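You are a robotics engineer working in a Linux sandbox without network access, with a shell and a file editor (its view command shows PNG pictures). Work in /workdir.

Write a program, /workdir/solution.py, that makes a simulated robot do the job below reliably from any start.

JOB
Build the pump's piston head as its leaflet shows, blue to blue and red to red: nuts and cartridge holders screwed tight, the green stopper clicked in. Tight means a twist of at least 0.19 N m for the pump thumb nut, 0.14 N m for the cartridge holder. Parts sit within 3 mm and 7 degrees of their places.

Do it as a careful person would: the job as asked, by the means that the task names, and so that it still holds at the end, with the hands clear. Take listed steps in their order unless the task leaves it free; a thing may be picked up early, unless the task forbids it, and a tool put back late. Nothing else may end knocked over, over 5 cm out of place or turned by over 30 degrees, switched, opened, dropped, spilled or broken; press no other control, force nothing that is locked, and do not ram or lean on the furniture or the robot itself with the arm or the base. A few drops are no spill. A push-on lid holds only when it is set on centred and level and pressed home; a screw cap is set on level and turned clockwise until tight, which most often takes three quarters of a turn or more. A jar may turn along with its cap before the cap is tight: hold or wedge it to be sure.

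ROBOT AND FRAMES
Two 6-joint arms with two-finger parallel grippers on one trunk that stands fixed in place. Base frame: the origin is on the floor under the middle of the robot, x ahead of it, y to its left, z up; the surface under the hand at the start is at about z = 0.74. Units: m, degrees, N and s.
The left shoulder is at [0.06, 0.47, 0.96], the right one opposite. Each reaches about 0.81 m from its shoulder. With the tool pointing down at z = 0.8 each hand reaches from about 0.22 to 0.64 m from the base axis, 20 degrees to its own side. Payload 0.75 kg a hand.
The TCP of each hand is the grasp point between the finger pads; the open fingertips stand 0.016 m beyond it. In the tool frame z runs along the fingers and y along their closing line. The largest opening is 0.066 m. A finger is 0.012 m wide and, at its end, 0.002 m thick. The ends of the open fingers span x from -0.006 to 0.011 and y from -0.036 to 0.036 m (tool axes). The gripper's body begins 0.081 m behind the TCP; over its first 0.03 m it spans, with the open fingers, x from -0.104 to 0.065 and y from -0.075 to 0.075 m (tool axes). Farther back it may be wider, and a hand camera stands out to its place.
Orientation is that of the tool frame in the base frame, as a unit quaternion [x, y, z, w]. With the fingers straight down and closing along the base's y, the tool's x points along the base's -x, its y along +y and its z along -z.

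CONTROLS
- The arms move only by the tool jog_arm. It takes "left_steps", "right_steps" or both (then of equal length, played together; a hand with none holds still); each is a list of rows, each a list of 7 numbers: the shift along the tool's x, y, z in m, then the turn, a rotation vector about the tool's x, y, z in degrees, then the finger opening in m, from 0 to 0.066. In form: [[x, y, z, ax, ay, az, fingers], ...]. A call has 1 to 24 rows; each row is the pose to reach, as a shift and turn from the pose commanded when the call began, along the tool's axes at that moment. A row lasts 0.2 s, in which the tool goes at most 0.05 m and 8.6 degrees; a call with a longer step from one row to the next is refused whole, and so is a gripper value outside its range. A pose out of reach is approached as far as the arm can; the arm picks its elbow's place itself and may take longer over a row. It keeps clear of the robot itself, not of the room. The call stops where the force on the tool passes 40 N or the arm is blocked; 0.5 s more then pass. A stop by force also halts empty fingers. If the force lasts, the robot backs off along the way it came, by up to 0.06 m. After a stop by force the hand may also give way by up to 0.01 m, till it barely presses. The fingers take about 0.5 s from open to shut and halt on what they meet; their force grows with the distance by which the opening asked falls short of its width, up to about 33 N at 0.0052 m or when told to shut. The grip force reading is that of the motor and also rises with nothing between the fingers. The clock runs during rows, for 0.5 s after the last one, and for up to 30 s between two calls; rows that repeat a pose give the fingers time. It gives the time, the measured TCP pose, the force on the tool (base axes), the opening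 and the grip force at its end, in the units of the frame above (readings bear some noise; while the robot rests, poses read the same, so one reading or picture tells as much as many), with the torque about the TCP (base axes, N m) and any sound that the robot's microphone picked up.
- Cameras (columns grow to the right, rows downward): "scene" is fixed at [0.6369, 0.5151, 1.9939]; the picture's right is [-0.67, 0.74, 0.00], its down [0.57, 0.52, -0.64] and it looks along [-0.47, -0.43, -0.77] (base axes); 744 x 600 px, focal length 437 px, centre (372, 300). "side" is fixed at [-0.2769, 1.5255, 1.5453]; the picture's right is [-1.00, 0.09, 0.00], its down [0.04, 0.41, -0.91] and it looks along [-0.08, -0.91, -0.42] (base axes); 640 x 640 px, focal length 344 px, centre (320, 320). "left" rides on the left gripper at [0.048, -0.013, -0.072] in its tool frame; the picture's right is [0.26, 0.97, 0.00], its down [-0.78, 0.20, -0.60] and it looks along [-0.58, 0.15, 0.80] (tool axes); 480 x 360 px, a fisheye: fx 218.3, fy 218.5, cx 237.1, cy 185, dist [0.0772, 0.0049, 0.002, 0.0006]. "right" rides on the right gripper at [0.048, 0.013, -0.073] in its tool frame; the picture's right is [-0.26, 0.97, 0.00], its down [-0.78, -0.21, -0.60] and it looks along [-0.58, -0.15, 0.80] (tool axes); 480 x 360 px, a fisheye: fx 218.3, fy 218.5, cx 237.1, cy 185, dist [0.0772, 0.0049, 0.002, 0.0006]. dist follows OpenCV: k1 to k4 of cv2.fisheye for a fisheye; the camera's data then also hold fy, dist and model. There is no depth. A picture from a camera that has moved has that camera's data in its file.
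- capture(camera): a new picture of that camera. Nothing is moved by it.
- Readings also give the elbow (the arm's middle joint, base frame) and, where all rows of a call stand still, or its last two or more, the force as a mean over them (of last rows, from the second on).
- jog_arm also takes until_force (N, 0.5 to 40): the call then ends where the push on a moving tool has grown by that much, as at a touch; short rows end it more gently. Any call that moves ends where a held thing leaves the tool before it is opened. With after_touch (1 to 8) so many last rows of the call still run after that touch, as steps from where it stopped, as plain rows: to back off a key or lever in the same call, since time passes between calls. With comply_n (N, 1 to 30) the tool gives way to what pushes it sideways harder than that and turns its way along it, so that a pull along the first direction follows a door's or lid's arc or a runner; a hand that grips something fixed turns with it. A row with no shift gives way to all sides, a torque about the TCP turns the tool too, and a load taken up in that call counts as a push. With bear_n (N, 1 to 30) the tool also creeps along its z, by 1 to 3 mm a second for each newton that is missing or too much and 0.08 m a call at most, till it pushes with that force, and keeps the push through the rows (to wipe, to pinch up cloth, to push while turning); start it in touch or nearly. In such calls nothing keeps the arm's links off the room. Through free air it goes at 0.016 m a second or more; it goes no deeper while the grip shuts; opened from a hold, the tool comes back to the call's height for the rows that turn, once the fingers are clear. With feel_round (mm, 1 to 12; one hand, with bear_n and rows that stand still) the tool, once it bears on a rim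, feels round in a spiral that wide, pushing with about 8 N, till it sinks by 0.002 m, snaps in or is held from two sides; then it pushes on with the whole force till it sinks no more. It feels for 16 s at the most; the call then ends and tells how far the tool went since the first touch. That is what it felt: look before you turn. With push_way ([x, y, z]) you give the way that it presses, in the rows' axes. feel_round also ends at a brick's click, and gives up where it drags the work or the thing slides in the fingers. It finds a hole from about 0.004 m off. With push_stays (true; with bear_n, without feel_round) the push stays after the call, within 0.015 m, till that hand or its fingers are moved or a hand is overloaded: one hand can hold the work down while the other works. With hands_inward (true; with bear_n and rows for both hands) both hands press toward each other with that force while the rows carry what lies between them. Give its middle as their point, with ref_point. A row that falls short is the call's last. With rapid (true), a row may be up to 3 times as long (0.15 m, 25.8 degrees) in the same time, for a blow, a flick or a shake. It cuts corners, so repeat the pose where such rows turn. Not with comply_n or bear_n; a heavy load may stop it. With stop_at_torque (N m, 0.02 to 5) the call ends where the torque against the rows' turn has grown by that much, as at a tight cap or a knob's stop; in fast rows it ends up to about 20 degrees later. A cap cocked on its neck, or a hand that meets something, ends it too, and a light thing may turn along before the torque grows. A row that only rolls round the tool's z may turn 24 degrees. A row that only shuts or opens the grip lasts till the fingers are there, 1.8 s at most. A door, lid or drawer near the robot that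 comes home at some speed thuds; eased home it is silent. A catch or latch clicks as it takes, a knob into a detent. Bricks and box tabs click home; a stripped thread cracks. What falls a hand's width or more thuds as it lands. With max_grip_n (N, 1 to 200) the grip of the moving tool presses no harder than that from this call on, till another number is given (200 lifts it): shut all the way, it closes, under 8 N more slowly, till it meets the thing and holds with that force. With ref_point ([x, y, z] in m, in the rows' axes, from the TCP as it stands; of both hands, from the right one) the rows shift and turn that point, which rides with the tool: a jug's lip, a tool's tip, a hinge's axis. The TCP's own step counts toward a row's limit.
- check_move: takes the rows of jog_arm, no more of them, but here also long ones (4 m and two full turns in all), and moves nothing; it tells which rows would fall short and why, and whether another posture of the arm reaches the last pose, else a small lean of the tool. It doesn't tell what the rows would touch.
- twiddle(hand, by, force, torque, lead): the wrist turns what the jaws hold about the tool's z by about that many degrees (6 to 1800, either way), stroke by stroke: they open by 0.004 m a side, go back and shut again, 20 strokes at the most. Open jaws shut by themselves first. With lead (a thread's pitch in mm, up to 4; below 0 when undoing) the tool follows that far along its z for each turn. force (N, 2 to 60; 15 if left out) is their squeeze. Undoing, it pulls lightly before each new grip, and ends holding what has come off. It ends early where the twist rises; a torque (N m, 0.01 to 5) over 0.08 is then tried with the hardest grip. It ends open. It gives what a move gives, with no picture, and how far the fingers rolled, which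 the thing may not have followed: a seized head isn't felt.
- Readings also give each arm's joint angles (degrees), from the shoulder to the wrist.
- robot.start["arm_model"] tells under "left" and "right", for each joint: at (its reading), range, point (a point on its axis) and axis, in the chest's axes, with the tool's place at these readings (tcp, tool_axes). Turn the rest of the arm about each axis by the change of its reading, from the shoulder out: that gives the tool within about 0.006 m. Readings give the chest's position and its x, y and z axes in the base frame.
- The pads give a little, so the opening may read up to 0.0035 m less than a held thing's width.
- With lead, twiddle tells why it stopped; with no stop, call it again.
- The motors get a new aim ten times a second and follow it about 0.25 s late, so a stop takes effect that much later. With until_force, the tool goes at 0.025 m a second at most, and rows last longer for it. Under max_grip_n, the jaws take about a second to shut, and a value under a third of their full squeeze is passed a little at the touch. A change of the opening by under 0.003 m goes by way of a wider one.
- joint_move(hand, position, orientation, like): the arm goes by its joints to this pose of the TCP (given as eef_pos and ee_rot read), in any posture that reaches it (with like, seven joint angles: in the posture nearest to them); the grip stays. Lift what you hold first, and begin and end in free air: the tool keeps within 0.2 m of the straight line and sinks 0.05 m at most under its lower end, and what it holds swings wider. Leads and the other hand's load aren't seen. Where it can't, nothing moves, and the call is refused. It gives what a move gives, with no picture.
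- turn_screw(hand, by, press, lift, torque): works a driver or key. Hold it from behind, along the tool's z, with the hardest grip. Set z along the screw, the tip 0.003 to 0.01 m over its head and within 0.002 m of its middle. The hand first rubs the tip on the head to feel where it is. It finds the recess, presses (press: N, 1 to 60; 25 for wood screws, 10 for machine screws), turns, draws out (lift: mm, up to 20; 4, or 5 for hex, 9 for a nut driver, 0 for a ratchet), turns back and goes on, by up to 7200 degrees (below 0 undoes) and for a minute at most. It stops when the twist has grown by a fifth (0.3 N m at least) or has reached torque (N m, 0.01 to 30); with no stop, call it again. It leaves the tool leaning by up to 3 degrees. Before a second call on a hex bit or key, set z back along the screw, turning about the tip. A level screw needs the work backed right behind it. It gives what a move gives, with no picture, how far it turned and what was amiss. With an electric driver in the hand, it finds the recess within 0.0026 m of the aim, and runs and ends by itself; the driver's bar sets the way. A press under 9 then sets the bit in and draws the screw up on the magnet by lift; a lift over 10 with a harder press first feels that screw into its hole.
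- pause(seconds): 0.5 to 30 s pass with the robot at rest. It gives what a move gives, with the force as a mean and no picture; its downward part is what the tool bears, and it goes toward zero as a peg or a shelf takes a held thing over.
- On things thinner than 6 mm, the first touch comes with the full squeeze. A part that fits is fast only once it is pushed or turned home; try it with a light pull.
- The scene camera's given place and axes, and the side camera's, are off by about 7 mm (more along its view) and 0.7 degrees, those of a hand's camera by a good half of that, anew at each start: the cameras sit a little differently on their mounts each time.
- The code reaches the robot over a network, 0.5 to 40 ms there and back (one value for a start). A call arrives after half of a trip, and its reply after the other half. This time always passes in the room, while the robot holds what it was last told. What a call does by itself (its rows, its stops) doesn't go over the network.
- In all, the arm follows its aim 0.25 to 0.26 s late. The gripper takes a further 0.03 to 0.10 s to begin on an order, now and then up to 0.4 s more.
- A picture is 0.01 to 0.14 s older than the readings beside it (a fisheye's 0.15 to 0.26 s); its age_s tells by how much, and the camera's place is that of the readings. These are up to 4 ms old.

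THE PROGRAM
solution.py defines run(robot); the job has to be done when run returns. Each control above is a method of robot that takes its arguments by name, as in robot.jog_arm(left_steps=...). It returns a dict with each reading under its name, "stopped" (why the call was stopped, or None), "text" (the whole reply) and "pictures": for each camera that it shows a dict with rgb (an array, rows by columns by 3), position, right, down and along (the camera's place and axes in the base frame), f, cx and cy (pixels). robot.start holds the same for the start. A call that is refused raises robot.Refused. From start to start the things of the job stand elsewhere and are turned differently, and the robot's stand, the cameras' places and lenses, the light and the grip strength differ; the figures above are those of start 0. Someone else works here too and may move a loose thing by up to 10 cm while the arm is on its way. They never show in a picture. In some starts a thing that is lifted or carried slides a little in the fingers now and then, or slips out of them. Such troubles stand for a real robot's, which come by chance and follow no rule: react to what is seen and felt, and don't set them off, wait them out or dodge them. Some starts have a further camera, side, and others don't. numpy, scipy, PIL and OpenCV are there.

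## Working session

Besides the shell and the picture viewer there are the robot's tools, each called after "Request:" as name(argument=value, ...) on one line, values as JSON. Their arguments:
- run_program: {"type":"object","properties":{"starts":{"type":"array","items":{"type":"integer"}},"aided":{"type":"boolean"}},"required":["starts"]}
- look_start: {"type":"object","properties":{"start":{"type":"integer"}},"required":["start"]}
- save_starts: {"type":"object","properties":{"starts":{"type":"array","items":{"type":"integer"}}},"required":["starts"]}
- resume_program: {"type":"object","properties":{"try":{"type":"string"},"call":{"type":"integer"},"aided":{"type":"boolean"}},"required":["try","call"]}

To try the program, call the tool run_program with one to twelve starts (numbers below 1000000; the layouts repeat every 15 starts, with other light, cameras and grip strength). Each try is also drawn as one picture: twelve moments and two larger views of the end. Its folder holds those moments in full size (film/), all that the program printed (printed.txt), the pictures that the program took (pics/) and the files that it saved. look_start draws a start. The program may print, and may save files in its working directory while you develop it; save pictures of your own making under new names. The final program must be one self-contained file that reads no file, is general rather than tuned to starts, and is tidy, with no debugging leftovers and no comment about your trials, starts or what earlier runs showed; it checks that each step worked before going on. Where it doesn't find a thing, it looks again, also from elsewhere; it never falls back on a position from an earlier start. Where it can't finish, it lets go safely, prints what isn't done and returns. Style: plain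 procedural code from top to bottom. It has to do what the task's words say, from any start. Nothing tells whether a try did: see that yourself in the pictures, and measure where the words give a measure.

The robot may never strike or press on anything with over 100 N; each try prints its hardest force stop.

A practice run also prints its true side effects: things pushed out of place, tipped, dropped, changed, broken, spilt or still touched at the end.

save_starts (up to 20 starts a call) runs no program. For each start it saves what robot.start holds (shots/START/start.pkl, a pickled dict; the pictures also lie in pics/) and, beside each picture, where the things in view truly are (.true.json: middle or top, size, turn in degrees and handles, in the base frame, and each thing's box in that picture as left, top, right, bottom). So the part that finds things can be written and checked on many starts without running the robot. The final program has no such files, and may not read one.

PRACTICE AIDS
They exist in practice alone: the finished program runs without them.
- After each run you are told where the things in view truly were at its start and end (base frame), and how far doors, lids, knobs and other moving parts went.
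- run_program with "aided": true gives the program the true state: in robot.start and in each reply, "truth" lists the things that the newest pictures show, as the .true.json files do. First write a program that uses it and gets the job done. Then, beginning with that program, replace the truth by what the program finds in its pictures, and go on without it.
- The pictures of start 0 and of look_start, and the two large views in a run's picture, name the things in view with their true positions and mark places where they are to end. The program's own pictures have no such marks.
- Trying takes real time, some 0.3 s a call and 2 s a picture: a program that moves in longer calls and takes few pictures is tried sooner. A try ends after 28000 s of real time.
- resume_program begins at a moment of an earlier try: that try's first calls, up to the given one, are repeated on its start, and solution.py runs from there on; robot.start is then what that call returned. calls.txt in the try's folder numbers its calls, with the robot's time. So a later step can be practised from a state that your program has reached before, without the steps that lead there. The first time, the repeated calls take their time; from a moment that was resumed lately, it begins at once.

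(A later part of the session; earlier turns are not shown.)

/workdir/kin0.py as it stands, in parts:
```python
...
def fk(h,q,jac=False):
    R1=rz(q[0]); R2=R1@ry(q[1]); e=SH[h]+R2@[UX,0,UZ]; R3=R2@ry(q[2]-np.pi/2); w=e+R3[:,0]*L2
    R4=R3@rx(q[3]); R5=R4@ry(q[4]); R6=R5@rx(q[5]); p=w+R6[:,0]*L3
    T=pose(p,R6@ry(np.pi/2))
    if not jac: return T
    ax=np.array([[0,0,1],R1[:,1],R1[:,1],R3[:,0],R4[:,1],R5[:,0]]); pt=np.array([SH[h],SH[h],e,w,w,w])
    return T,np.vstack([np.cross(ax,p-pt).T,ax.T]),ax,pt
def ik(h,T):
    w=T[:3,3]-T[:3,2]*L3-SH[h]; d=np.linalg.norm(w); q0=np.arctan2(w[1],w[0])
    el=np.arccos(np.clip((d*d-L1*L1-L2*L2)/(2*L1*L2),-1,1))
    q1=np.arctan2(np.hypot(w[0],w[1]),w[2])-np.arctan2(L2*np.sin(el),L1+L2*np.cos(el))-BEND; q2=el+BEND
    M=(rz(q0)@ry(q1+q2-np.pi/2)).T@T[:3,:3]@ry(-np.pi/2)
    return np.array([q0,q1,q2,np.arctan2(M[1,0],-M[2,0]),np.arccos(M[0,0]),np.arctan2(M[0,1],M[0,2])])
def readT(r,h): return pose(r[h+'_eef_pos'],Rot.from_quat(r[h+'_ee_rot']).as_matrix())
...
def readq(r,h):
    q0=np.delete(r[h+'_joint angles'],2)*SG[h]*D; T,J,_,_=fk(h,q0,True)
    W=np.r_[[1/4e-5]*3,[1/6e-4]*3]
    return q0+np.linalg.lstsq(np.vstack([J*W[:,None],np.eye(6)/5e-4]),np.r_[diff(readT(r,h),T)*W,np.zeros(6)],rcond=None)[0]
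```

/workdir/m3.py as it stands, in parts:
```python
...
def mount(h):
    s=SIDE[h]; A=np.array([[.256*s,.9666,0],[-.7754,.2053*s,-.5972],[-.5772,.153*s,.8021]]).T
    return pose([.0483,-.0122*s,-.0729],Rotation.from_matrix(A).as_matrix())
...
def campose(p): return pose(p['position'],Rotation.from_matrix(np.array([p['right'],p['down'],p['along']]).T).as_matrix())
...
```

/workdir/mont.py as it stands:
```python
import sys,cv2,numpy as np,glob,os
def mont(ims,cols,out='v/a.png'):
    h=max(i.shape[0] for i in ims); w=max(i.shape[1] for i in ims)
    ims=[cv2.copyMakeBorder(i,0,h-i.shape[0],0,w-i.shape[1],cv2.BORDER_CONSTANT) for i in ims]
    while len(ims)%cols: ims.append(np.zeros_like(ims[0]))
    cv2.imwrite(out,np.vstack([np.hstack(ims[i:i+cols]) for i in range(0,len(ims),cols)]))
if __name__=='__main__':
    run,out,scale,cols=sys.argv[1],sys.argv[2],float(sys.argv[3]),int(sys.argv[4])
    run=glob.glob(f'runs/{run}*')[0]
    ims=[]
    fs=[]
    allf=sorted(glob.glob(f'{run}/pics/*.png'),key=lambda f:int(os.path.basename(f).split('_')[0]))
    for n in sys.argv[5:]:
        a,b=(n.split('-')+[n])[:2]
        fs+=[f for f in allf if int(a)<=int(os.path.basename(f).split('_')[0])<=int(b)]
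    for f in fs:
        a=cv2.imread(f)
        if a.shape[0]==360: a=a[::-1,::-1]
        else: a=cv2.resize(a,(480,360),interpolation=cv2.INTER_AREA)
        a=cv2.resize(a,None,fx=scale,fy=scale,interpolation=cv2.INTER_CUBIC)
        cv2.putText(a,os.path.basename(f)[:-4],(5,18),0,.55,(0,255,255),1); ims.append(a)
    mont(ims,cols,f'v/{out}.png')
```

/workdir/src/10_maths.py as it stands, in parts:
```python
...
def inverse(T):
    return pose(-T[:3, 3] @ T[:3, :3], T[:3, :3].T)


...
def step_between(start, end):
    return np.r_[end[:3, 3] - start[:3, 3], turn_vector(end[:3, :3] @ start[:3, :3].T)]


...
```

View /workdir/v/a.png

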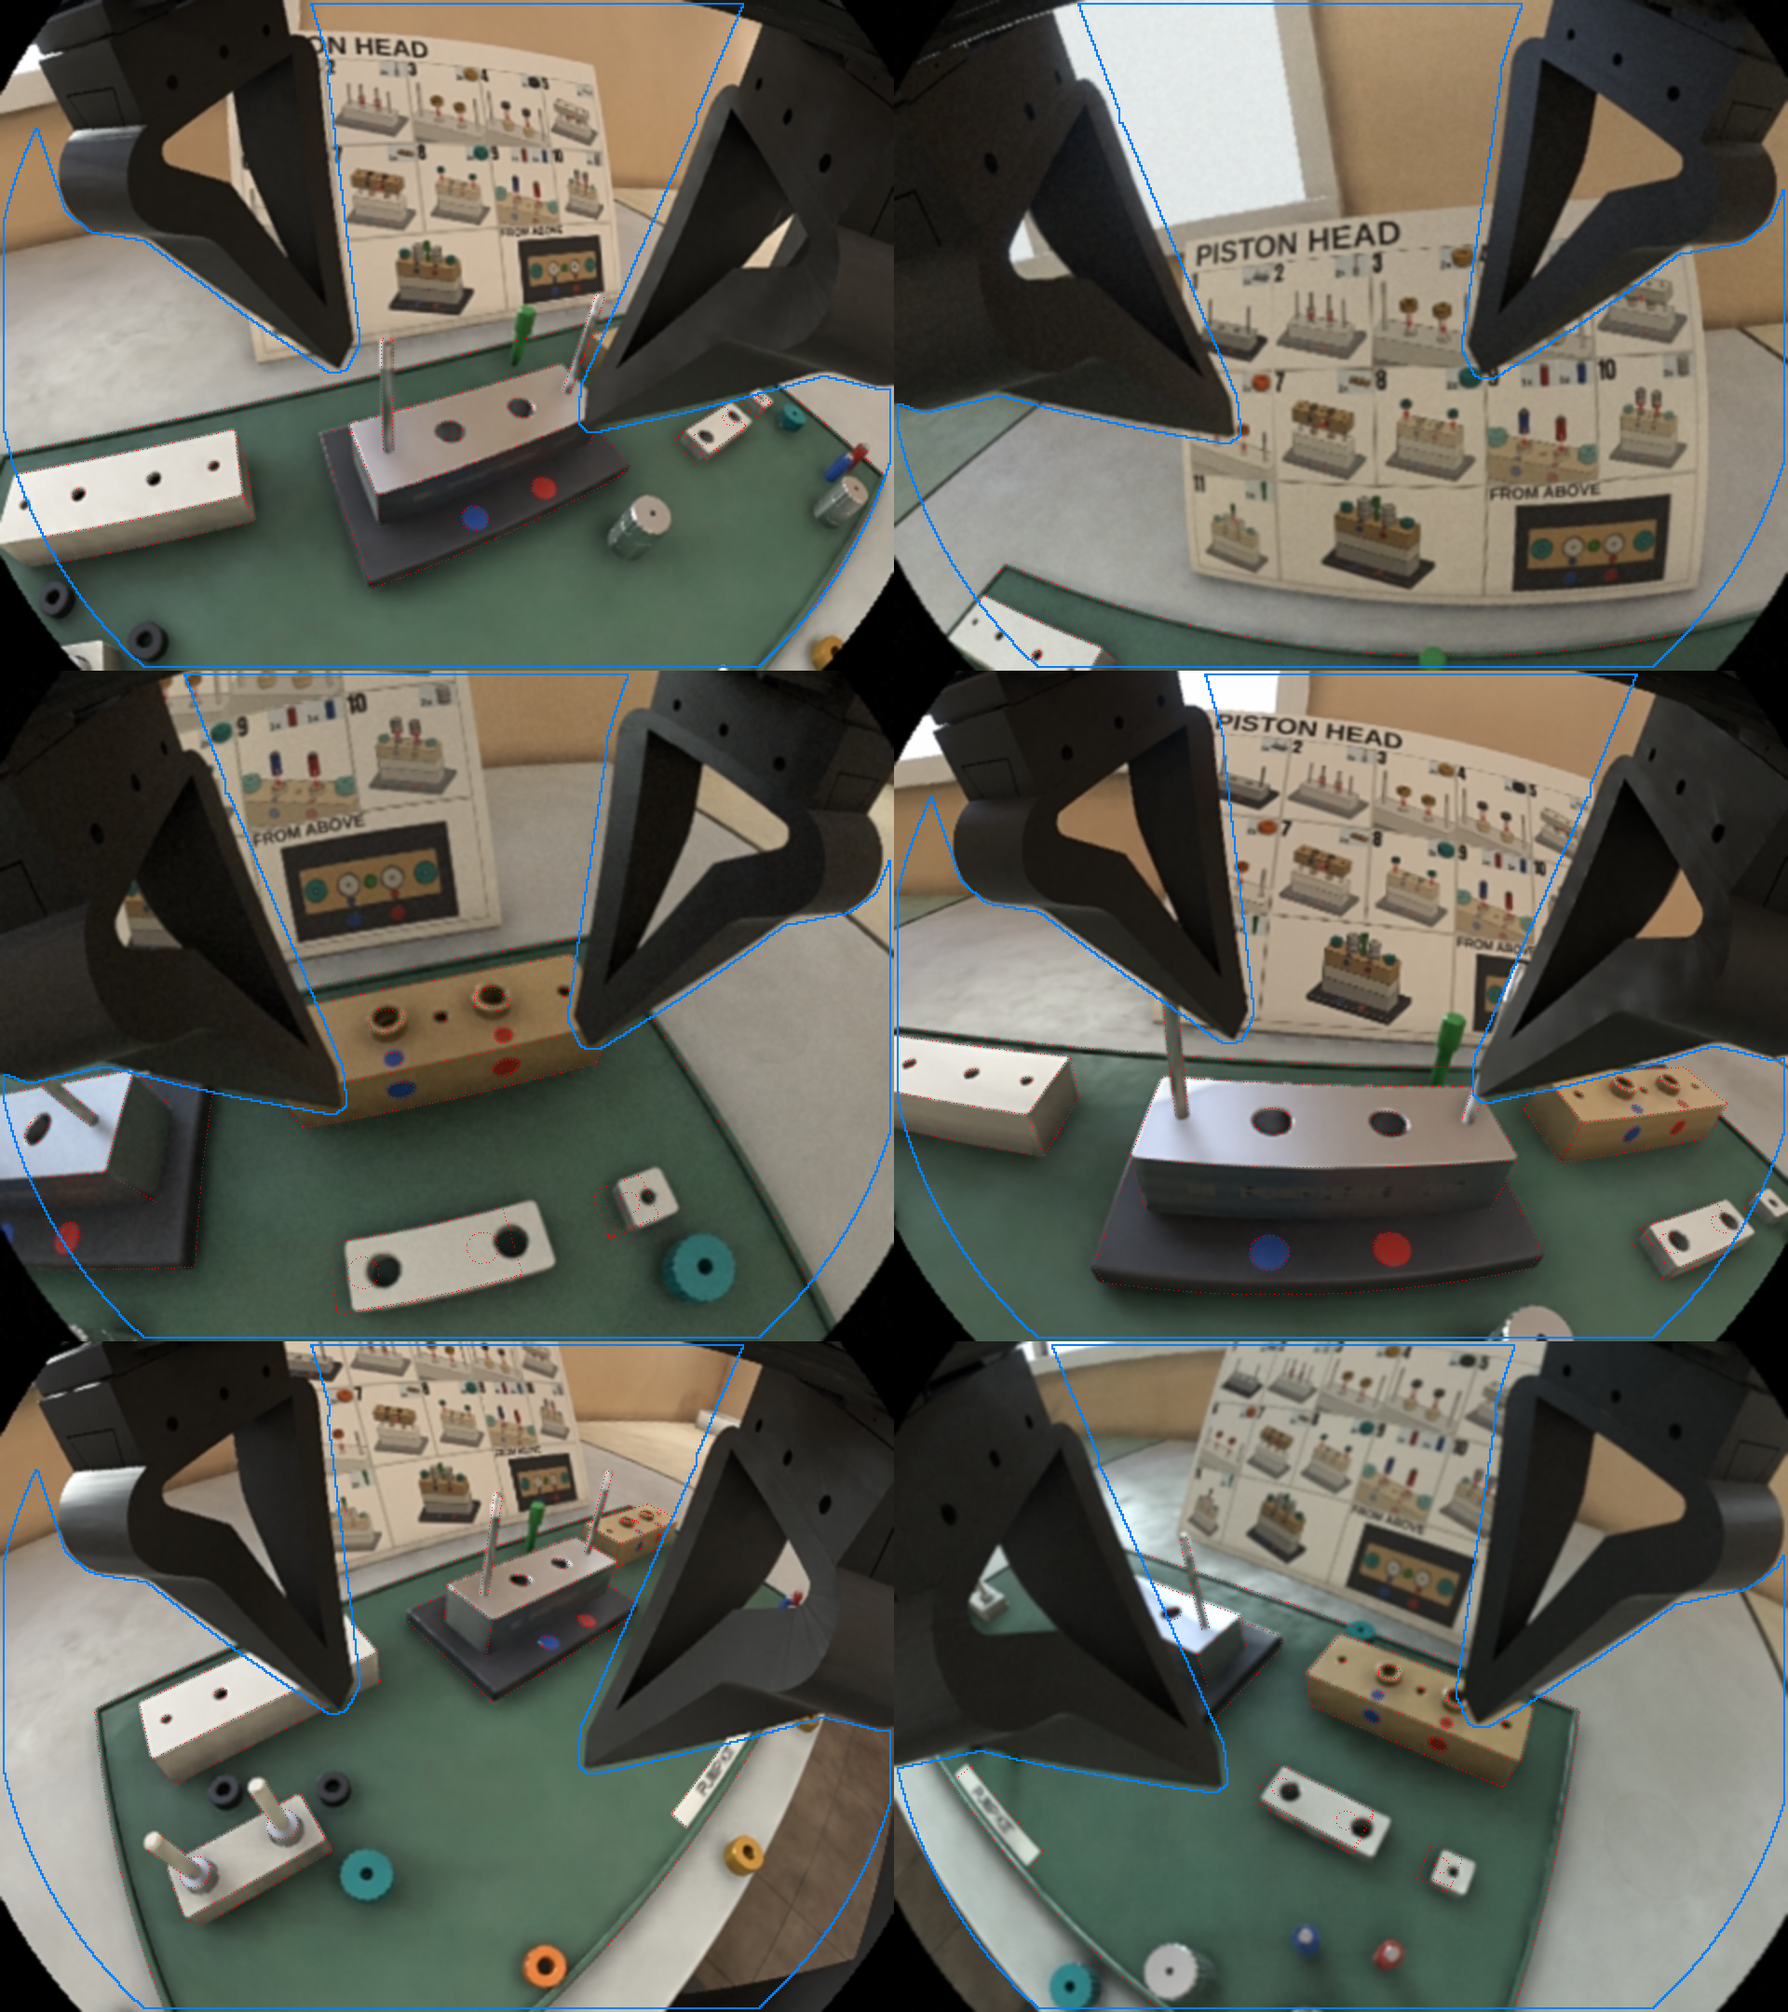

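```bash
cd /workdir; export OMP_NUM_THREADS=1; python3 -c "
import json
P=json.load(open('dims.json')); P.update(r2y=-205,r2b=38,r2h=25,r3y=-290,r2z=14,r3z=14,kbz=42,kb=8.5,kbi=6.2); json.dump(P,open('dims.json','w'))"; python3 m3.py 5 | tail -1 >/dev/null; python3 m3.py 3 | tail -2
cat > m4.py <<'EOF'
exec(open('m3.py').read().split("if __name__")[0])
from kin0 import fk,ik,readT,readq,D
CS=pickle.load(open('cams.pkl','rb'))
for s in (0,2,3,5,9,13):
    st,log=pickle.load(open(f'runs/003_start{s}/log.pkl','rb'))
    for h in HANDS:
        fs=sorted(glob.glob(f'runs/003_start{s}/pics/*_{h}.png'))[1:]; M=CS[('003',s,h)]; i=0; rows=[]
        for n,k,r,c in log:
            if n!='capture': last=r; continue
            if k['camera']!=h: continue
            f=fs[i]; i+=1
            if f not in CS: continue
            q=readq(last,h); T,J,ax,pt=fk(h,q,True); Tr=campose(r['pictures'][h])@inverse(mount(h)); Tt=CS[f]@inverse(M)
            e=step_between(readT(last,h),Tt); rows.append((q,e,J,ik(h,c[h])))
            if s==0 or (s==5 and h=='right'): print(h[0],(q/D).round(1),(q-ik(h,c[h]))[:3]/D,'|',(np.linalg.solve(J,e)/D).round(2),(e[:3]*1e3).round(1),(e[3:]/D).round(1), (step_between(readT(last,h),Tr)[3:]/D).round(2) if s==0 else '')
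        E=np.array([np.linalg.solve(J,e)/D for q,e,J,_ in rows[-10:]]); print('==',s,h,E.mean(0),E.std(0))
EOF
python3 m4.py
```

```text
2 159 0.2003123238682747 0.7934095
{'tx0': -210.0, 'tx1': 108.7, 'ty': 349.5, 'tz': 2.4, 'pz': 15.0, 'bz': 49.4, 'bx': 25.2, 'by': 77.9, 'sy': 62.9, 'sr': 2.9, 'sz': 127.0, 'br': 7.8, 'dx': -41.1, 'dy': 25.0, 'dr': 7.8, 'px': 51.3, 'py': 91.8, 'r1x': -64.9, 'r1y': 275.0, 'r1a': 15.7, 'r1b': 40.6, 'r1z': 17.5, 'r2x': -64.8, 'r2y': -204.8, 'r2a': 13.6, 'r2b': 38.5, 'r2z': 11.2, 'r2h': 24.9, 'r2r': 6.2, 'r3x': -64.8, 'r3y': -289.7, 'r3a': 10.4, 'r3z': 9.1, 'r3r': 3.1, 'lx0': -206.0, 'lx1': -189.0, 'ly': 60.1, 'hx': 25.2, 'hy': 78.0, 'hz': 29.7, 'hs': 63.1, 'hsr': 3.1, 'hr': 4.1, 'kx': 25.2, 'ky': 77.9, 'kz': 33.5, 'ks': 62.8, 'ksr': 2.9, 'kr': 2.9, 'kb': 5.7, 'kbi': 5.8, 'kbz': 41.0, 'kd': -18.5, 'kdr': 3.9, 'kfz': 17.6, 'kfr': 6.3, 'cz': 25.5, 'cr': 7.9, 'rr': 4.0, 'rz': 66.0}
l [-38.9  24.   88.1  -0.   70.6   4.6] [ 0.02  2.75 -0.52] | [ 0.78  0.06 -0.11 -1.84  0.32  1.46] [-0.5  0.4  0.1] [-1.2  1.3  0. ] [-0.15  0.07  0.04]
l [-34.8  -4.1 115.1  -0.   70.   -4.2] [-0.17  1.76 -0.13] | [ 1.    0.22 -0.25 -1.86  0.42  1.79] [-0.4 -0.4  0. ] [-1.2  1.3 -0.1] [-0.11  0.14 -0.05]
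l [-47.8  22.2  89.    0.1  69.6 -13.4] [ 0.02 -0.07  1.42] | [ 0.73  0.08 -0.07 -1.66  0.32  1.35] [-0.3  0.8 -0.3] [-0.8  1.4 -0. ] [0.01 0.08 0.01]
l [-47.3  24.2  83.2   9.8  57.1 -31.1] [-0.03  0.28  0.76] | [ 0.64  0.09 -0.12 -1.6   0.32  1.2 ] [ 0.2  1.7 -1.1] [-0.5  1.2  0. ] [-0.03  0.07  0.06]
l [-31.3  13.   98.4  -0.2  60.9   3.2] [-0.39  2.25  0.14] | [ 0.92  0.19 -0.23 -2.03  0.45  1.78] [ 0.1  0.9 -0.4] [-1.2  1.2 -0.1] [-0.11  0.15 -0.04]
l [-46.8  -2.3 113.3   2.3  56.3  -9. ] [ 0.26  2.08 -0.19] | [ 0.85  0.12 -0.28 -1.87  0.52  1.53] [-0.2  0.5  0.2] [-0.7  1.3  0.1] [-0.06  0.09 -0.  ]
l [-25.4  -1.8 120.  -10.   45.   28.8] [-0.25 -0.1  -0.07] | [ 0.71  0.34 -0.4  -1.8   0.58  1.41] [ 0.8 -0.3  0.2] [-1.   0.8  0.1] [ 0.01  0.11 -0.01]
l [-39.7  14.8 103.4  -2.8  53.9  14.7] [0.19 0.04 0.99] | [ 0.78  0.17 -0.26 -1.91  0.47  1.49] [0.2 0.3 0. ] [-0.9  1.2  0.2] [-0.1   0.07  0.02]
l [-39.8  28.4  74.9  -1.8  70.8  14.4] [0.15 0.21 0.87] | [ 0.68  0.09 -0.19 -1.77  0.44  1.44] [-0.3  0.5  0.3] [-1.   1.2 -0.4] [-0.02  0.03 -0.04]
l [-42.8   4.9 117.5   1.6  34.   -3.2] [ 0.03  1.99 -0.07] | [ 0.87  0.22 -0.29 -2.21  0.47  1.93] [ 1.3  1.6 -0.7] [-0.5  1.1  0.3] [-0.03  0.13 -0.07]
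== 0 left [ 0.8   0.16 -0.22 -1.85  0.43  1.54] [0.11 0.08 0.09 0.17 0.08 0.21]
r [43.8 32.1 68.1  0.2 70.9  0.4] [-0.09  0.35  0.47] | [-0.8  -0.57  1.04  2.05 -0.92 -3.14] [-0.3 -1.3 -0.1] [1.4 0.7 1.9] [-0.11  0.08 -0.04]
r [44.9 33.4 67.   1.7 72.2  1.2] [-0.16  0.48  0.61] | [-0.83 -0.6   1.16  2.11 -1.05 -3.24] [-0.1 -1.3 -0.2] [1.6 0.8 2. ] [-0.07  0.11 -0.02]
r [46.3 34.8 65.4  2.7 73.7  2.7] [0.04 0.63 0.2 ] | [-0.81 -0.49  0.98  2.07 -0.91 -3.16] [ 0.1 -1.  -0.2] [1.6 0.8 1.9] [-0.1  0.1 -0.1]
r [45.5 34.9 65.6  2.2 73.2  2. ] [ 0.09  1.67 -0.54] | [-0.82 -0.57  1.13  2.07 -1.04 -3.28] [ 0.  -1.1 -0.2] [1.6 0.8 2. ] [-0.02  0.04  0.05]
r [44.7 34.8 67.   1.1 71.9  1.3] [0.18 2.48 0.  ] | [-0.79 -0.45  0.89  1.98 -0.79 -3.19] [ 0.  -1.2 -0.2] [1.4 0.8 2. ] [-0.22  0.07 -0.01]
r [43.6 34.3 67.8  0.2 71.  -0.1] [ 0.06  2.9  -0.06] | [-0.82 -0.67  1.25  2.03 -1.15 -3.16] [-0.2 -1.5 -0.1] [1.6 0.7 1.9] [-0.07  0.02 -0.04]
r [42.8 33.2 68.8 -0.7 70.  -0.8] [ 0.15  2.7  -0.01] | [-0.85 -0.63  1.2   2.13 -1.14 -3.2 ] [-0.1 -1.5 -0.4] [1.6 0.7 1.9] [-0.02  0.05 -0.07]
r [41.8 32.5 69.5 -1.5 69.4 -1.6] [ 0.02  2.83 -0.19] | [-0.83 -0.62  1.17  2.11 -1.1  -3.13] [-0.4 -1.4 -0.4] [1.5 0.7 1.9] [-0.03  0.08 -0.08]
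r [40.9 31.3 70.8 -2.6 68.4 -2.8] [0.04 2.59 0.21] | [-0.85 -0.58  1.05  2.14 -0.96 -3.14] [-0.4 -1.5 -0.4] [1.4 0.8 1.8] [-0.08  0.13 -0.09]
r [41.1 31.  71.  -2.3 68.4 -2.3] [-0.14  1.94  0.69] | [-0.8  -0.66  1.21  2.04 -1.06 -3.18] [-0.7 -1.7 -0.4] [1.4 0.7 2. ] [-0.13  0.04  0.02]
r [42.  30.9 70.2 -1.7 69.2 -1.6] [-0.05  0.98  0.84] | [-0.8  -0.63  1.21  2.03 -1.09 -3.12] [-0.5 -1.5 -0.6] [1.4 0.7 1.9] [-0.11  0.09 -0.04]
r [42.8 31.  69.4 -0.5 70.  -0.7] [-0.16  0.13  0.95] | [-0.84 -0.57  1.07  2.08 -0.96 -3.12] [-0.2 -1.5 -0.3] [1.4 0.7 1.9] [-0.1   0.12 -0.11]
r [43.7 31.8 68.7  0.1 70.7  0.1] [-0.16  0.07  1.14] | [-0.8  -0.6   1.11  2.07 -1.   -3.17] [-0.4 -1.2 -0.2] [1.5 0.7 2. ] [-0.08  0.11 -0.02]
r [44.6 33.1 67.   1.1 72.2  1.1] [-0.15  0.49  0.34] | [-0.79 -0.52  1.01  2.03 -0.95 -3.2 ] [-0.  -1.  -0.2] [1.5 0.7 2. ] [-0.12  0.06  0.02]
r [ 53.6   8.  101.1  -1.4  61.3   6.1] [-0.11  1.95  0.42] | [-0.9  -0.28  0.43  2.25 -0.42 -3.31] [-0.8 -0.5 -0.2] [1.1 1.1 1.6] [-0.05  0.12 -0.03]
r [41.5 32.4 60.1 -0.2 88.4  3.6] [0.22 0.36 0.67] | [-0.76 -0.7   1.27  2.01 -1.11 -3.19] [-0.9 -0.4 -0.5] [1.9 1.  2.4] [-0.1  -0.01  0.01]
r [ 29.4  11.4 104.2  -0.6  48.2   1.3] [ 0.25  2.31 -0.08] | [-1.02 -0.38  0.79  2.36 -0.92 -3.6 ] [-0.2 -2.1 -0.8] [1.2 0.1 1.4] [-0.09  0.08  0.08]
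r [ 35.6  26.   76.3   1.8  74.  -23.6] [-0.18  0.3   0.68] | [-0.88 -0.58  1.04  2.21 -1.   -3.27] [-0.7 -0.7 -0.1] [1.9 0.6 1.9] [-0.08  0.07 -0.08]
r [ 39.1  -9.  124.7  -5.   37.6   9.8] [-0.37  1.76 -0.34] | [-1.06 -0.35  0.62  2.43 -0.68 -3.56] [-0.3 -2.2 -1. ] [0.6 0.2 1.1] [-0.03  0.12  0.05]
r [47.  15.7 91.3  0.4 56.9 -1.2] [-0.05  0.21  0.49] | [-0.84 -0.41  0.79  2.05 -0.84 -3.19] [ 0.1 -1.4 -0.4] [1.1 0.5 1.6] [-0.07  0.01  0.01]
r [ 42.3   2.5 108.9   0.8  66.5 -12.6] [ 0.17  2.12 -0.51] | [-1.03 -0.28  0.51  2.29 -0.57 -3.52] [-1.   0.2 -0.6] [1.7 1.1 1.7] [-0.08  0.08 -0.03]
r [ 40.4   7.4 112.9  18.4  35.6 -36.4] [ 0.16  0.31 -0.32] | [-1.   -0.4   0.75  2.5  -0.71 -3.74] [ 2.  -2.9  0.9] [ 1.  -0.5  0.9] [-0.08  0.06  0.11]
r [ 23.9  14.7  87.3   1.1  76.  -22.9] [-0.06  0.19  0.59] | [-1.01 -0.44  0.91  2.4  -0.99 -3.52] [-0.8  0.1 -1.1] [2.3 0.4 2. ] [-0.12  0.13 -0.  ]
r [ 31.1  12.3 104.3  -1.8  56.9  12.6] [-0.31  2.27 -0.29] | [-1.01 -0.34  0.68  2.31 -0.76 -3.44] [-0.8 -1.  -0.9] [1.6 0.6 1.4] [-0.07  0.09  0.04]
== 0 right [-0.95 -0.42  0.78  2.28 -0.8  -3.43] [0.09 0.13 0.24 0.15 0.2  0.18]
== 2 left [ 1.24 -1.51  2.04 -3.82 -2.47  0.8 ] [0.12 0.24 0.73 0.36 0.72 0.41]
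== 2 right [ 1.17 -0.52  0.93 -2.05 -1.47 -0.69] [0.05 0.29 0.75 0.18 0.83 0.27]
== 3 left [ 0.06  0.6  -0.73  0.19  1.    0.97] [0.06 0.11 0.24 0.11 0.21 0.17]
== 3 right [ 0.07 -0.03  0.15 -0.02 -0.15  1.18] [0.14 0.16 0.82 0.36 1.32 0.23]
== 5 left [-2.7  -0.24  0.68  5.77 -2.25 -2.31] [0.15 0.35 0.45 0.18 0.28 0.3 ]
r [40.4 41.2 52.4  0.2 77.7  0.2] [-0.07  0.21  1.03] | [ 0.22  0.58 -1.01 -0.69  1.16 -1.88] [-0.3 -0.4 -0.6] [-1.2 -0.1  2.1] 
r [41.7 42.4 51.1  1.3 79.   1.7] [0.05 0.23 0.94] | [ 0.18  0.68 -1.19 -0.71  1.3  -1.91] [ 0.  -0.7 -0.7] [-1.2 -0.1  2.2] 
r [42.8 43.9 49.6  2.7 80.4  2.7] [-0.07  0.5   0.68] | [ 0.14  0.73 -1.29 -0.57  1.37 -2.12] [-0.  -0.6 -0.7] [-1.1 -0.   2.4] 
r [42.  44.  50.2  2.2 79.4  2.1] [0.08 1.51 0.32] | [ 0.14  0.6  -1.   -0.54  1.16 -2.07] [-0.2 -0.8 -0.9] [-1.  -0.   2.3] 
r [41.2 44.  50.4  1.2 79.1  1.4] [ 0.13  2.38 -0.39] | [ 0.15  0.69 -1.16 -0.62  1.28 -2.05] [-0.  -0.8 -0.9] [-1.1  0.   2.3] 
r [40.2 43.7 51.5  0.4 78.1  0.1] [ 0.03  3.02 -0.16] | [ 0.18  0.55 -0.89 -0.62  1.07 -1.94] [-0.3 -0.6 -0.9] [-1.1 -0.   2.2] 
r [39.4 42.9 52.3 -0.6 77.3 -0.5] [ 0.13  3.1  -0.23] | [ 0.15  0.5  -0.82 -0.6   1.01 -2.07] [-0.1 -0.9 -0.8] [-1.1  0.   2.2] 
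r [38.4 42.  53.1 -1.6 76.6 -1.6] [ 0.05  3.07 -0.37] | [ 0.11  0.33 -0.52 -0.3   0.81 -2.09] [-0.8 -0.5 -0.6] [-0.9  0.1  2.2] 
r [37.6 41.2 54.  -2.5 75.6 -2.2] [ 0.19  3.16 -0.37] | [ 0.17  0.4  -0.59 -0.66  0.85 -2.  ] [-0.3 -1.  -0.9] [-1.2 -0.   2.2] 
r [37.5 40.6 54.4 -2.3 75.5 -2.8] [-0.22  2.32  0.38] | [ 0.16  0.42 -0.69 -0.58  0.96 -2.08] [-0.4 -0.8 -0.7] [-1.2  0.   2.2] 
r [38.5 40.5 53.8 -1.6 76.4 -1.5] [-0.16  1.34  0.63] | [ 0.12  0.53 -0.85 -0.49  1.03 -2.09] [-0.1 -0.7 -0.9] [-1.1  0.1  2.2] 
r [39.5 40.6 53.5 -0.8 76.7 -0.7] [-0.06  0.48  1.24] | [ 0.2   0.58 -0.96 -0.7   1.15 -1.97] [-0.2 -0.7 -0.9] [-1.3 -0.   2.2] 
r [40.3 41.3 52.4  0.2 77.8 -0.1] [-0.12  0.26  1.03] | [ 0.15  0.47 -0.81 -0.58  1.02 -1.99] [-0.2 -0.8 -0.6] [-1.1 -0.1  2.2] 
r [41.3 42.1 51.5  1.  78.6  1.2] [-0.09  0.18  1.03] | [ 0.14  0.47 -0.75 -0.56  0.95 -2.08] [-0.2 -0.8 -0.9] [-1.1 -0.1  2.3] 
r [ 28.2  12.6 103.6  20.1  42.  -40.5] [0.04 2.01 0.18] | [ 0.1   0.56 -0.64 -0.23  0.97 -2.45] [-0.6  1.  -2. ] [-1.  -0.3  2.7] 
r [ 35.    5.1 103.5  -1.9  68.1  18. ] [-0.2   2.09  0.23] | [ 0.11  0.74 -0.97 -0.55  1.14 -2.06] [ 1.4 -0.3 -0.1] [-1.1  0.4  2.3] 
r [29.7 11.4 97.3  0.  69.1 -1.7] [0.12 0.16 0.77] | [ 0.23  0.61 -0.65 -0.7   0.78 -1.99] [ 0.7 -0.3 -1.1] [-1.   0.3  2.4] 
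r [ 38.   13.8  94.3   5.6  62.2 -26.4] [-0.11  0.22  0.83] | [ 0.1   0.49 -0.58 -0.48  0.79 -2.26] [ 0.4 -0.4 -1.2] [-1.  -0.1  2.5] 
r [ 30.2  20.6  93.5   7.   53.5 -25.7] [0.14 0.26 0.67] | [ 0.12  0.58 -0.79 -0.47  1.05 -2.17] [ 0.1  0.1 -1.4] [-1.   0.1  2.5] 
r [23.2 28.8 75.1 -0.1 73.1 -0.6] [0.15 0.27 0.74] | [ 0.18  0.49 -0.64 -0.67  0.84 -2.17] [ 0.1 -0.7 -1. ] [-1.   0.3  2.5] 
r [ 49.1  27.8  84.9   0.5  67.  -12.4] [-0.12  2.52 -0.21] | [-0.15  0.5  -0.97 -0.16  1.3  -2.58] [ 1.4 -1.   0.6] [-0.7  0.4  2.5] 
r [ 30.    9.1 103.1 -16.5  47.3  36.8] [ 0.04  1.89 -0.02] | [ 0.26  0.43 -0.41 -0.91  0.6  -1.71] [ 0.8 -0.2 -1. ] [-1.8  0.1  2. ] 
r [ 34.5  38.1  63.1   2.3  71.9 -16.1] [-0.16  0.46  0.74] | [ 0.14  0.51 -0.81 -0.5   1.02 -2.06] [-0.2 -0.4 -0.9] [-1.   0.1  2.3] 
r [42.4 38.2 61.5 -0.1 79.5  2.6] [-0.06  2.56  0.65] | [ 0.15  0.73 -1.22 -0.59  1.31 -1.93] [ 0.5 -0.3 -0.5] [-1.   0.2  2.2] 
== 5 right [ 0.13  0.56 -0.77 -0.53  0.98 -2.14] [0.1  0.1  0.22 0.21 0.22 0.24]
== 9 left [-1.5  -0.19  0.28  2.83 -0.96 -2.29] [0.37 0.26 0.67 0.64 0.89 0.86]
== 9 right [-0.51  0.62 -0.55  0.15  1.32 -0.41] [0.2  0.11 0.24 0.28 0.33 0.34]
== 13 left [ 1.63  0.96 -2.15 -2.99  3.73 -1.17] [0.17 0.45 0.62 0.35 0.63 0.41]
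== 13 right [ 1.68  0.53 -0.49 -4.55  0.44  0.27] [0.22 0.29 0.35 0.5  0.58 0.52]
```

```bash
cd /workdir && ls -la && ls src runs && cat src/10_maths.py src/20_shapes.py
```

```text
total 140
drwxr-xr-x  8 agent agent  4096 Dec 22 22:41 .
drwxr-xr-x 22 root  root   4096 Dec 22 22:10 ..
-rw-r--r--  1 agent agent  3371 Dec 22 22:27 base1.py
-rw-r--r--  1 agent agent 49509 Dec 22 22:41 cams.pkl
-rw-r--r--  1 agent agent  1486 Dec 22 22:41 dims.json
-rw-r--r--  1 agent agent   659 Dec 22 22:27 id1.py
-rw-r--r--  1 agent agent   711 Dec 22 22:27 id2.py
-rw-r--r--  1 agent agent  1934 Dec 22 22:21 kin0.py
-rw-r--r--  1 agent agent  1890 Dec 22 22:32 m0.py
-rw-r--r--  1 agent agent  1663 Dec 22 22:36 m1.py
-rw-r--r--  1 agent agent  3533 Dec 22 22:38 m2.py
-rw-r--r--  1 agent agent  7737 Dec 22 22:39 m3.py
-rw-r--r--  1 agent agent  1058 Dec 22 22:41 m4.py
-rw-r--r--  1 agent agent  1151 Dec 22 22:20 mont.py
drwxr-xr-x  2 agent agent  4096 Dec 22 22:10 pics
drwxr-xr-x 14 agent agent  4096 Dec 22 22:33 runs
drwxr-xr-x 17 agent agent  4096 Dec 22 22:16 shots
-rw-r--r--  1 agent agent  4468 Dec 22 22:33 solution.py
drwxr-xr-x  2 agent agent  4096 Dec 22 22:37 src
drwxr-xr-x  3 agent agent  4096 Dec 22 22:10 start0
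drwxr-xr-x  2 agent agent  4096 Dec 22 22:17 v
runs:
002_start0
003_start0
003_start13
003_start2
003_start3
003_start5
003_start9
004_start0
005_start0
005_start2
005_start3
005_start5

src:
10_maths.py
20_shapes.py
40_edges.py
"""Builds the pump's piston head in the leaflet's order.

The hand cameras locate themselves on the kit tray's edges, which also teaches each arm where it
truly is. Every part is found, gripped with the lean that its place needs, lined up in the views
of both hands, set in and checked before the next one is fetched. Units are metres and radians,
except where a name or a comment says millimetres or degrees.
"""
import itertools
from types import SimpleNamespace

import cv2
import numpy as np
from scipy.spatial.transform import Rotation

DEG = np.pi / 180
MM = 0.001
UP = np.array([0.0, 0.0, 1.0])
HANDS = ("left", "right")
OTHER = {"left": "right", "right": "left"}
SIDE = {"left": 1, "right": -1}

# What is known of the robot and of the things on the table; run() fills it in.
cell = SimpleNamespace()


# ---------------------------------------------------------------- poses

def rot_x(a):
    c, s = np.cos(a), np.sin(a)
    return np.array([[1, 0, 0], [0, c, -s], [0, s, c]])


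def rot_y(a):
    c, s = np.cos(a), np.sin(a)
    return np.array([[c, 0, s], [0, 1, 0], [-s, 0, c]])


def rot_z(a):
    c, s = np.cos(a), np.sin(a)
    return np.array([[c, -s, 0], [s, c, 0], [0, 0, 1]])


def turn_matrix(vector):
    return cv2.Rodrigues(np.array(vector, float))[0]


def turn_vector(matrix):
    return Rotation.from_matrix(matrix).as_rotvec()


def pose(position=(0, 0, 0), axes=np.eye(3)):
    T = np.eye(4)
    T[:3, :3], T[:3, 3] = axes, position
    return T


def inverse(T):
    return pose(-T[:3, 3] @ T[:3, :3], T[:3, :3].T)


def carried(T, points):
    """Points of the frame T, given in the frame that T stands in."""
    return np.asarray(points) @ T[:3, :3].T + T[:3, 3]


def within(T, points):
    """Points as the frame T sees them."""
    return (np.asarray(points) - T[:3, 3]) @ T[:3, :3]


def shifted(T, shift):
    return pose(T[:3, 3] + shift, T[:3, :3])


def moved(T, step):
    """T shifted by step[:3] and turned about its own origin by the vector step[3:]."""
    return pose(T[:3, 3] + step[:3], turn_matrix(step[3:]) @ T[:3, :3])


def step_between(start, end):
    return np.r_[end[:3, 3] - start[:3, 3], turn_vector(end[:3, :3] @ start[:3, :3].T)]


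def swung(T, centre, angle):
    """T turned about the vertical through centre."""
    return pose(centre, rot_z(angle)) @ shifted(T, -np.asarray(centre))


def heading(vector):
    return np.arctan2(vector[1], vector[0])


def wrapped(angle):
    return (angle + np.pi) % (2 * np.pi) - np.pi


def tilt(T):
    return np.arccos(np.clip(T[2, 2], -1, 1))


def length(vectors):
    return np.linalg.norm(vectors, axis=-1)


def unit(vectors):
    return vectors / (length(vectors)[..., None] + 1e-12)


def spread(mm, degrees):
    """Covariance of a pose step from its standard deviations."""
    return np.diag(np.r_[np.broadcast_to(mm, 3) * MM, np.broadcast_to(degrees, 3) * DEG] ** 2)


def respread(axes, covariance):
    """A covariance given along these axes, in the frame that they stand in."""
    both = np.kron(np.eye(2), axes)
    return both @ covariance @ both.T


# ---------------------------------------------------------------- shapes

def shape(boxes=(), lathes=(), rings=(), lines=(), outline=()):
    """Edges and solids of a thing, from millimetres.

    boxes: x0, x1, y0, y1, z0, z1; outline: boxes of which only the contour shows;
    lathes: x, y and a profile of (radius, z); rings: centre, radius, axis; lines: two ends.
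    """
    edges, cones, solids = [], [], []

    def add(points, ways, faces=np.zeros(6)):
        n = len(points)
        edges.append(np.c_[points, np.broadcast_to(ways, (n, 3)), np.tile(faces, (n, 1)), np.full(n, len(edges))])

    def add_line(a, b, faces=np.zeros(6)):
        size = length(b - a)
        n = max(2, int(size / np.clip(size / 100, 0.8 * MM, 3 * MM)))
        add(a + np.outer((np.arange(n) + 1) / (n + 1), b - a), unit(b - a), faces)

    def add_ring(centre, radius, axis):
        angles = np.linspace(0, 2 * np.pi, max(12, int(7 * radius / MM)), endpoint=False)[:, None]
        a, b = np.eye(3)[(axis + 1) % 3], np.eye(3)[(axis + 2) % 3]
        add(centre + radius * (np.cos(angles) * a + np.sin(angles) * b), np.cos(angles) * b - np.sin(angles) * a)

    for index, box in enumerate([*boxes, *outline]):
        low, high = np.reshape(box, (3, 2)).T * MM
        centre, half = (low + high) / 2, (high - low) / 2
        solids.append(np.r_[centre, half])
        for axis, i, j in itertools.product(range(3), (-1, 1), (-1, 1)):
            along, a, b = np.eye(3)[axis], i * np.eye(3)[(axis + 1) % 3], j * np.eye(3)[(axis + 2) % 3]
            add_line(centre + (a + b - along) * half, centre + (a + b + along) * half,
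                     np.r_[a, b] * (index >= len(boxes)))
    for x, y, profile in lathes:
        for (r0, z0), (r1, z1) in zip(profile, profile[1:]):
            if z1 > z0:
                cones.append(np.array([x, y, z0, z1, r0, r1]) * MM)
    for centre, radius, axis in rings:
        add_ring(np.array(centre) * MM, radius * MM, axis)
    for a, b in lines:
        add_line(np.array(a) * MM, np.array(b) * MM)
    return SimpleNamespace(edges=np.vstack(edges), boxes=np.reshape(solids, (-1, 6)), cones=np.reshape(cones, (-1, 6)))
```

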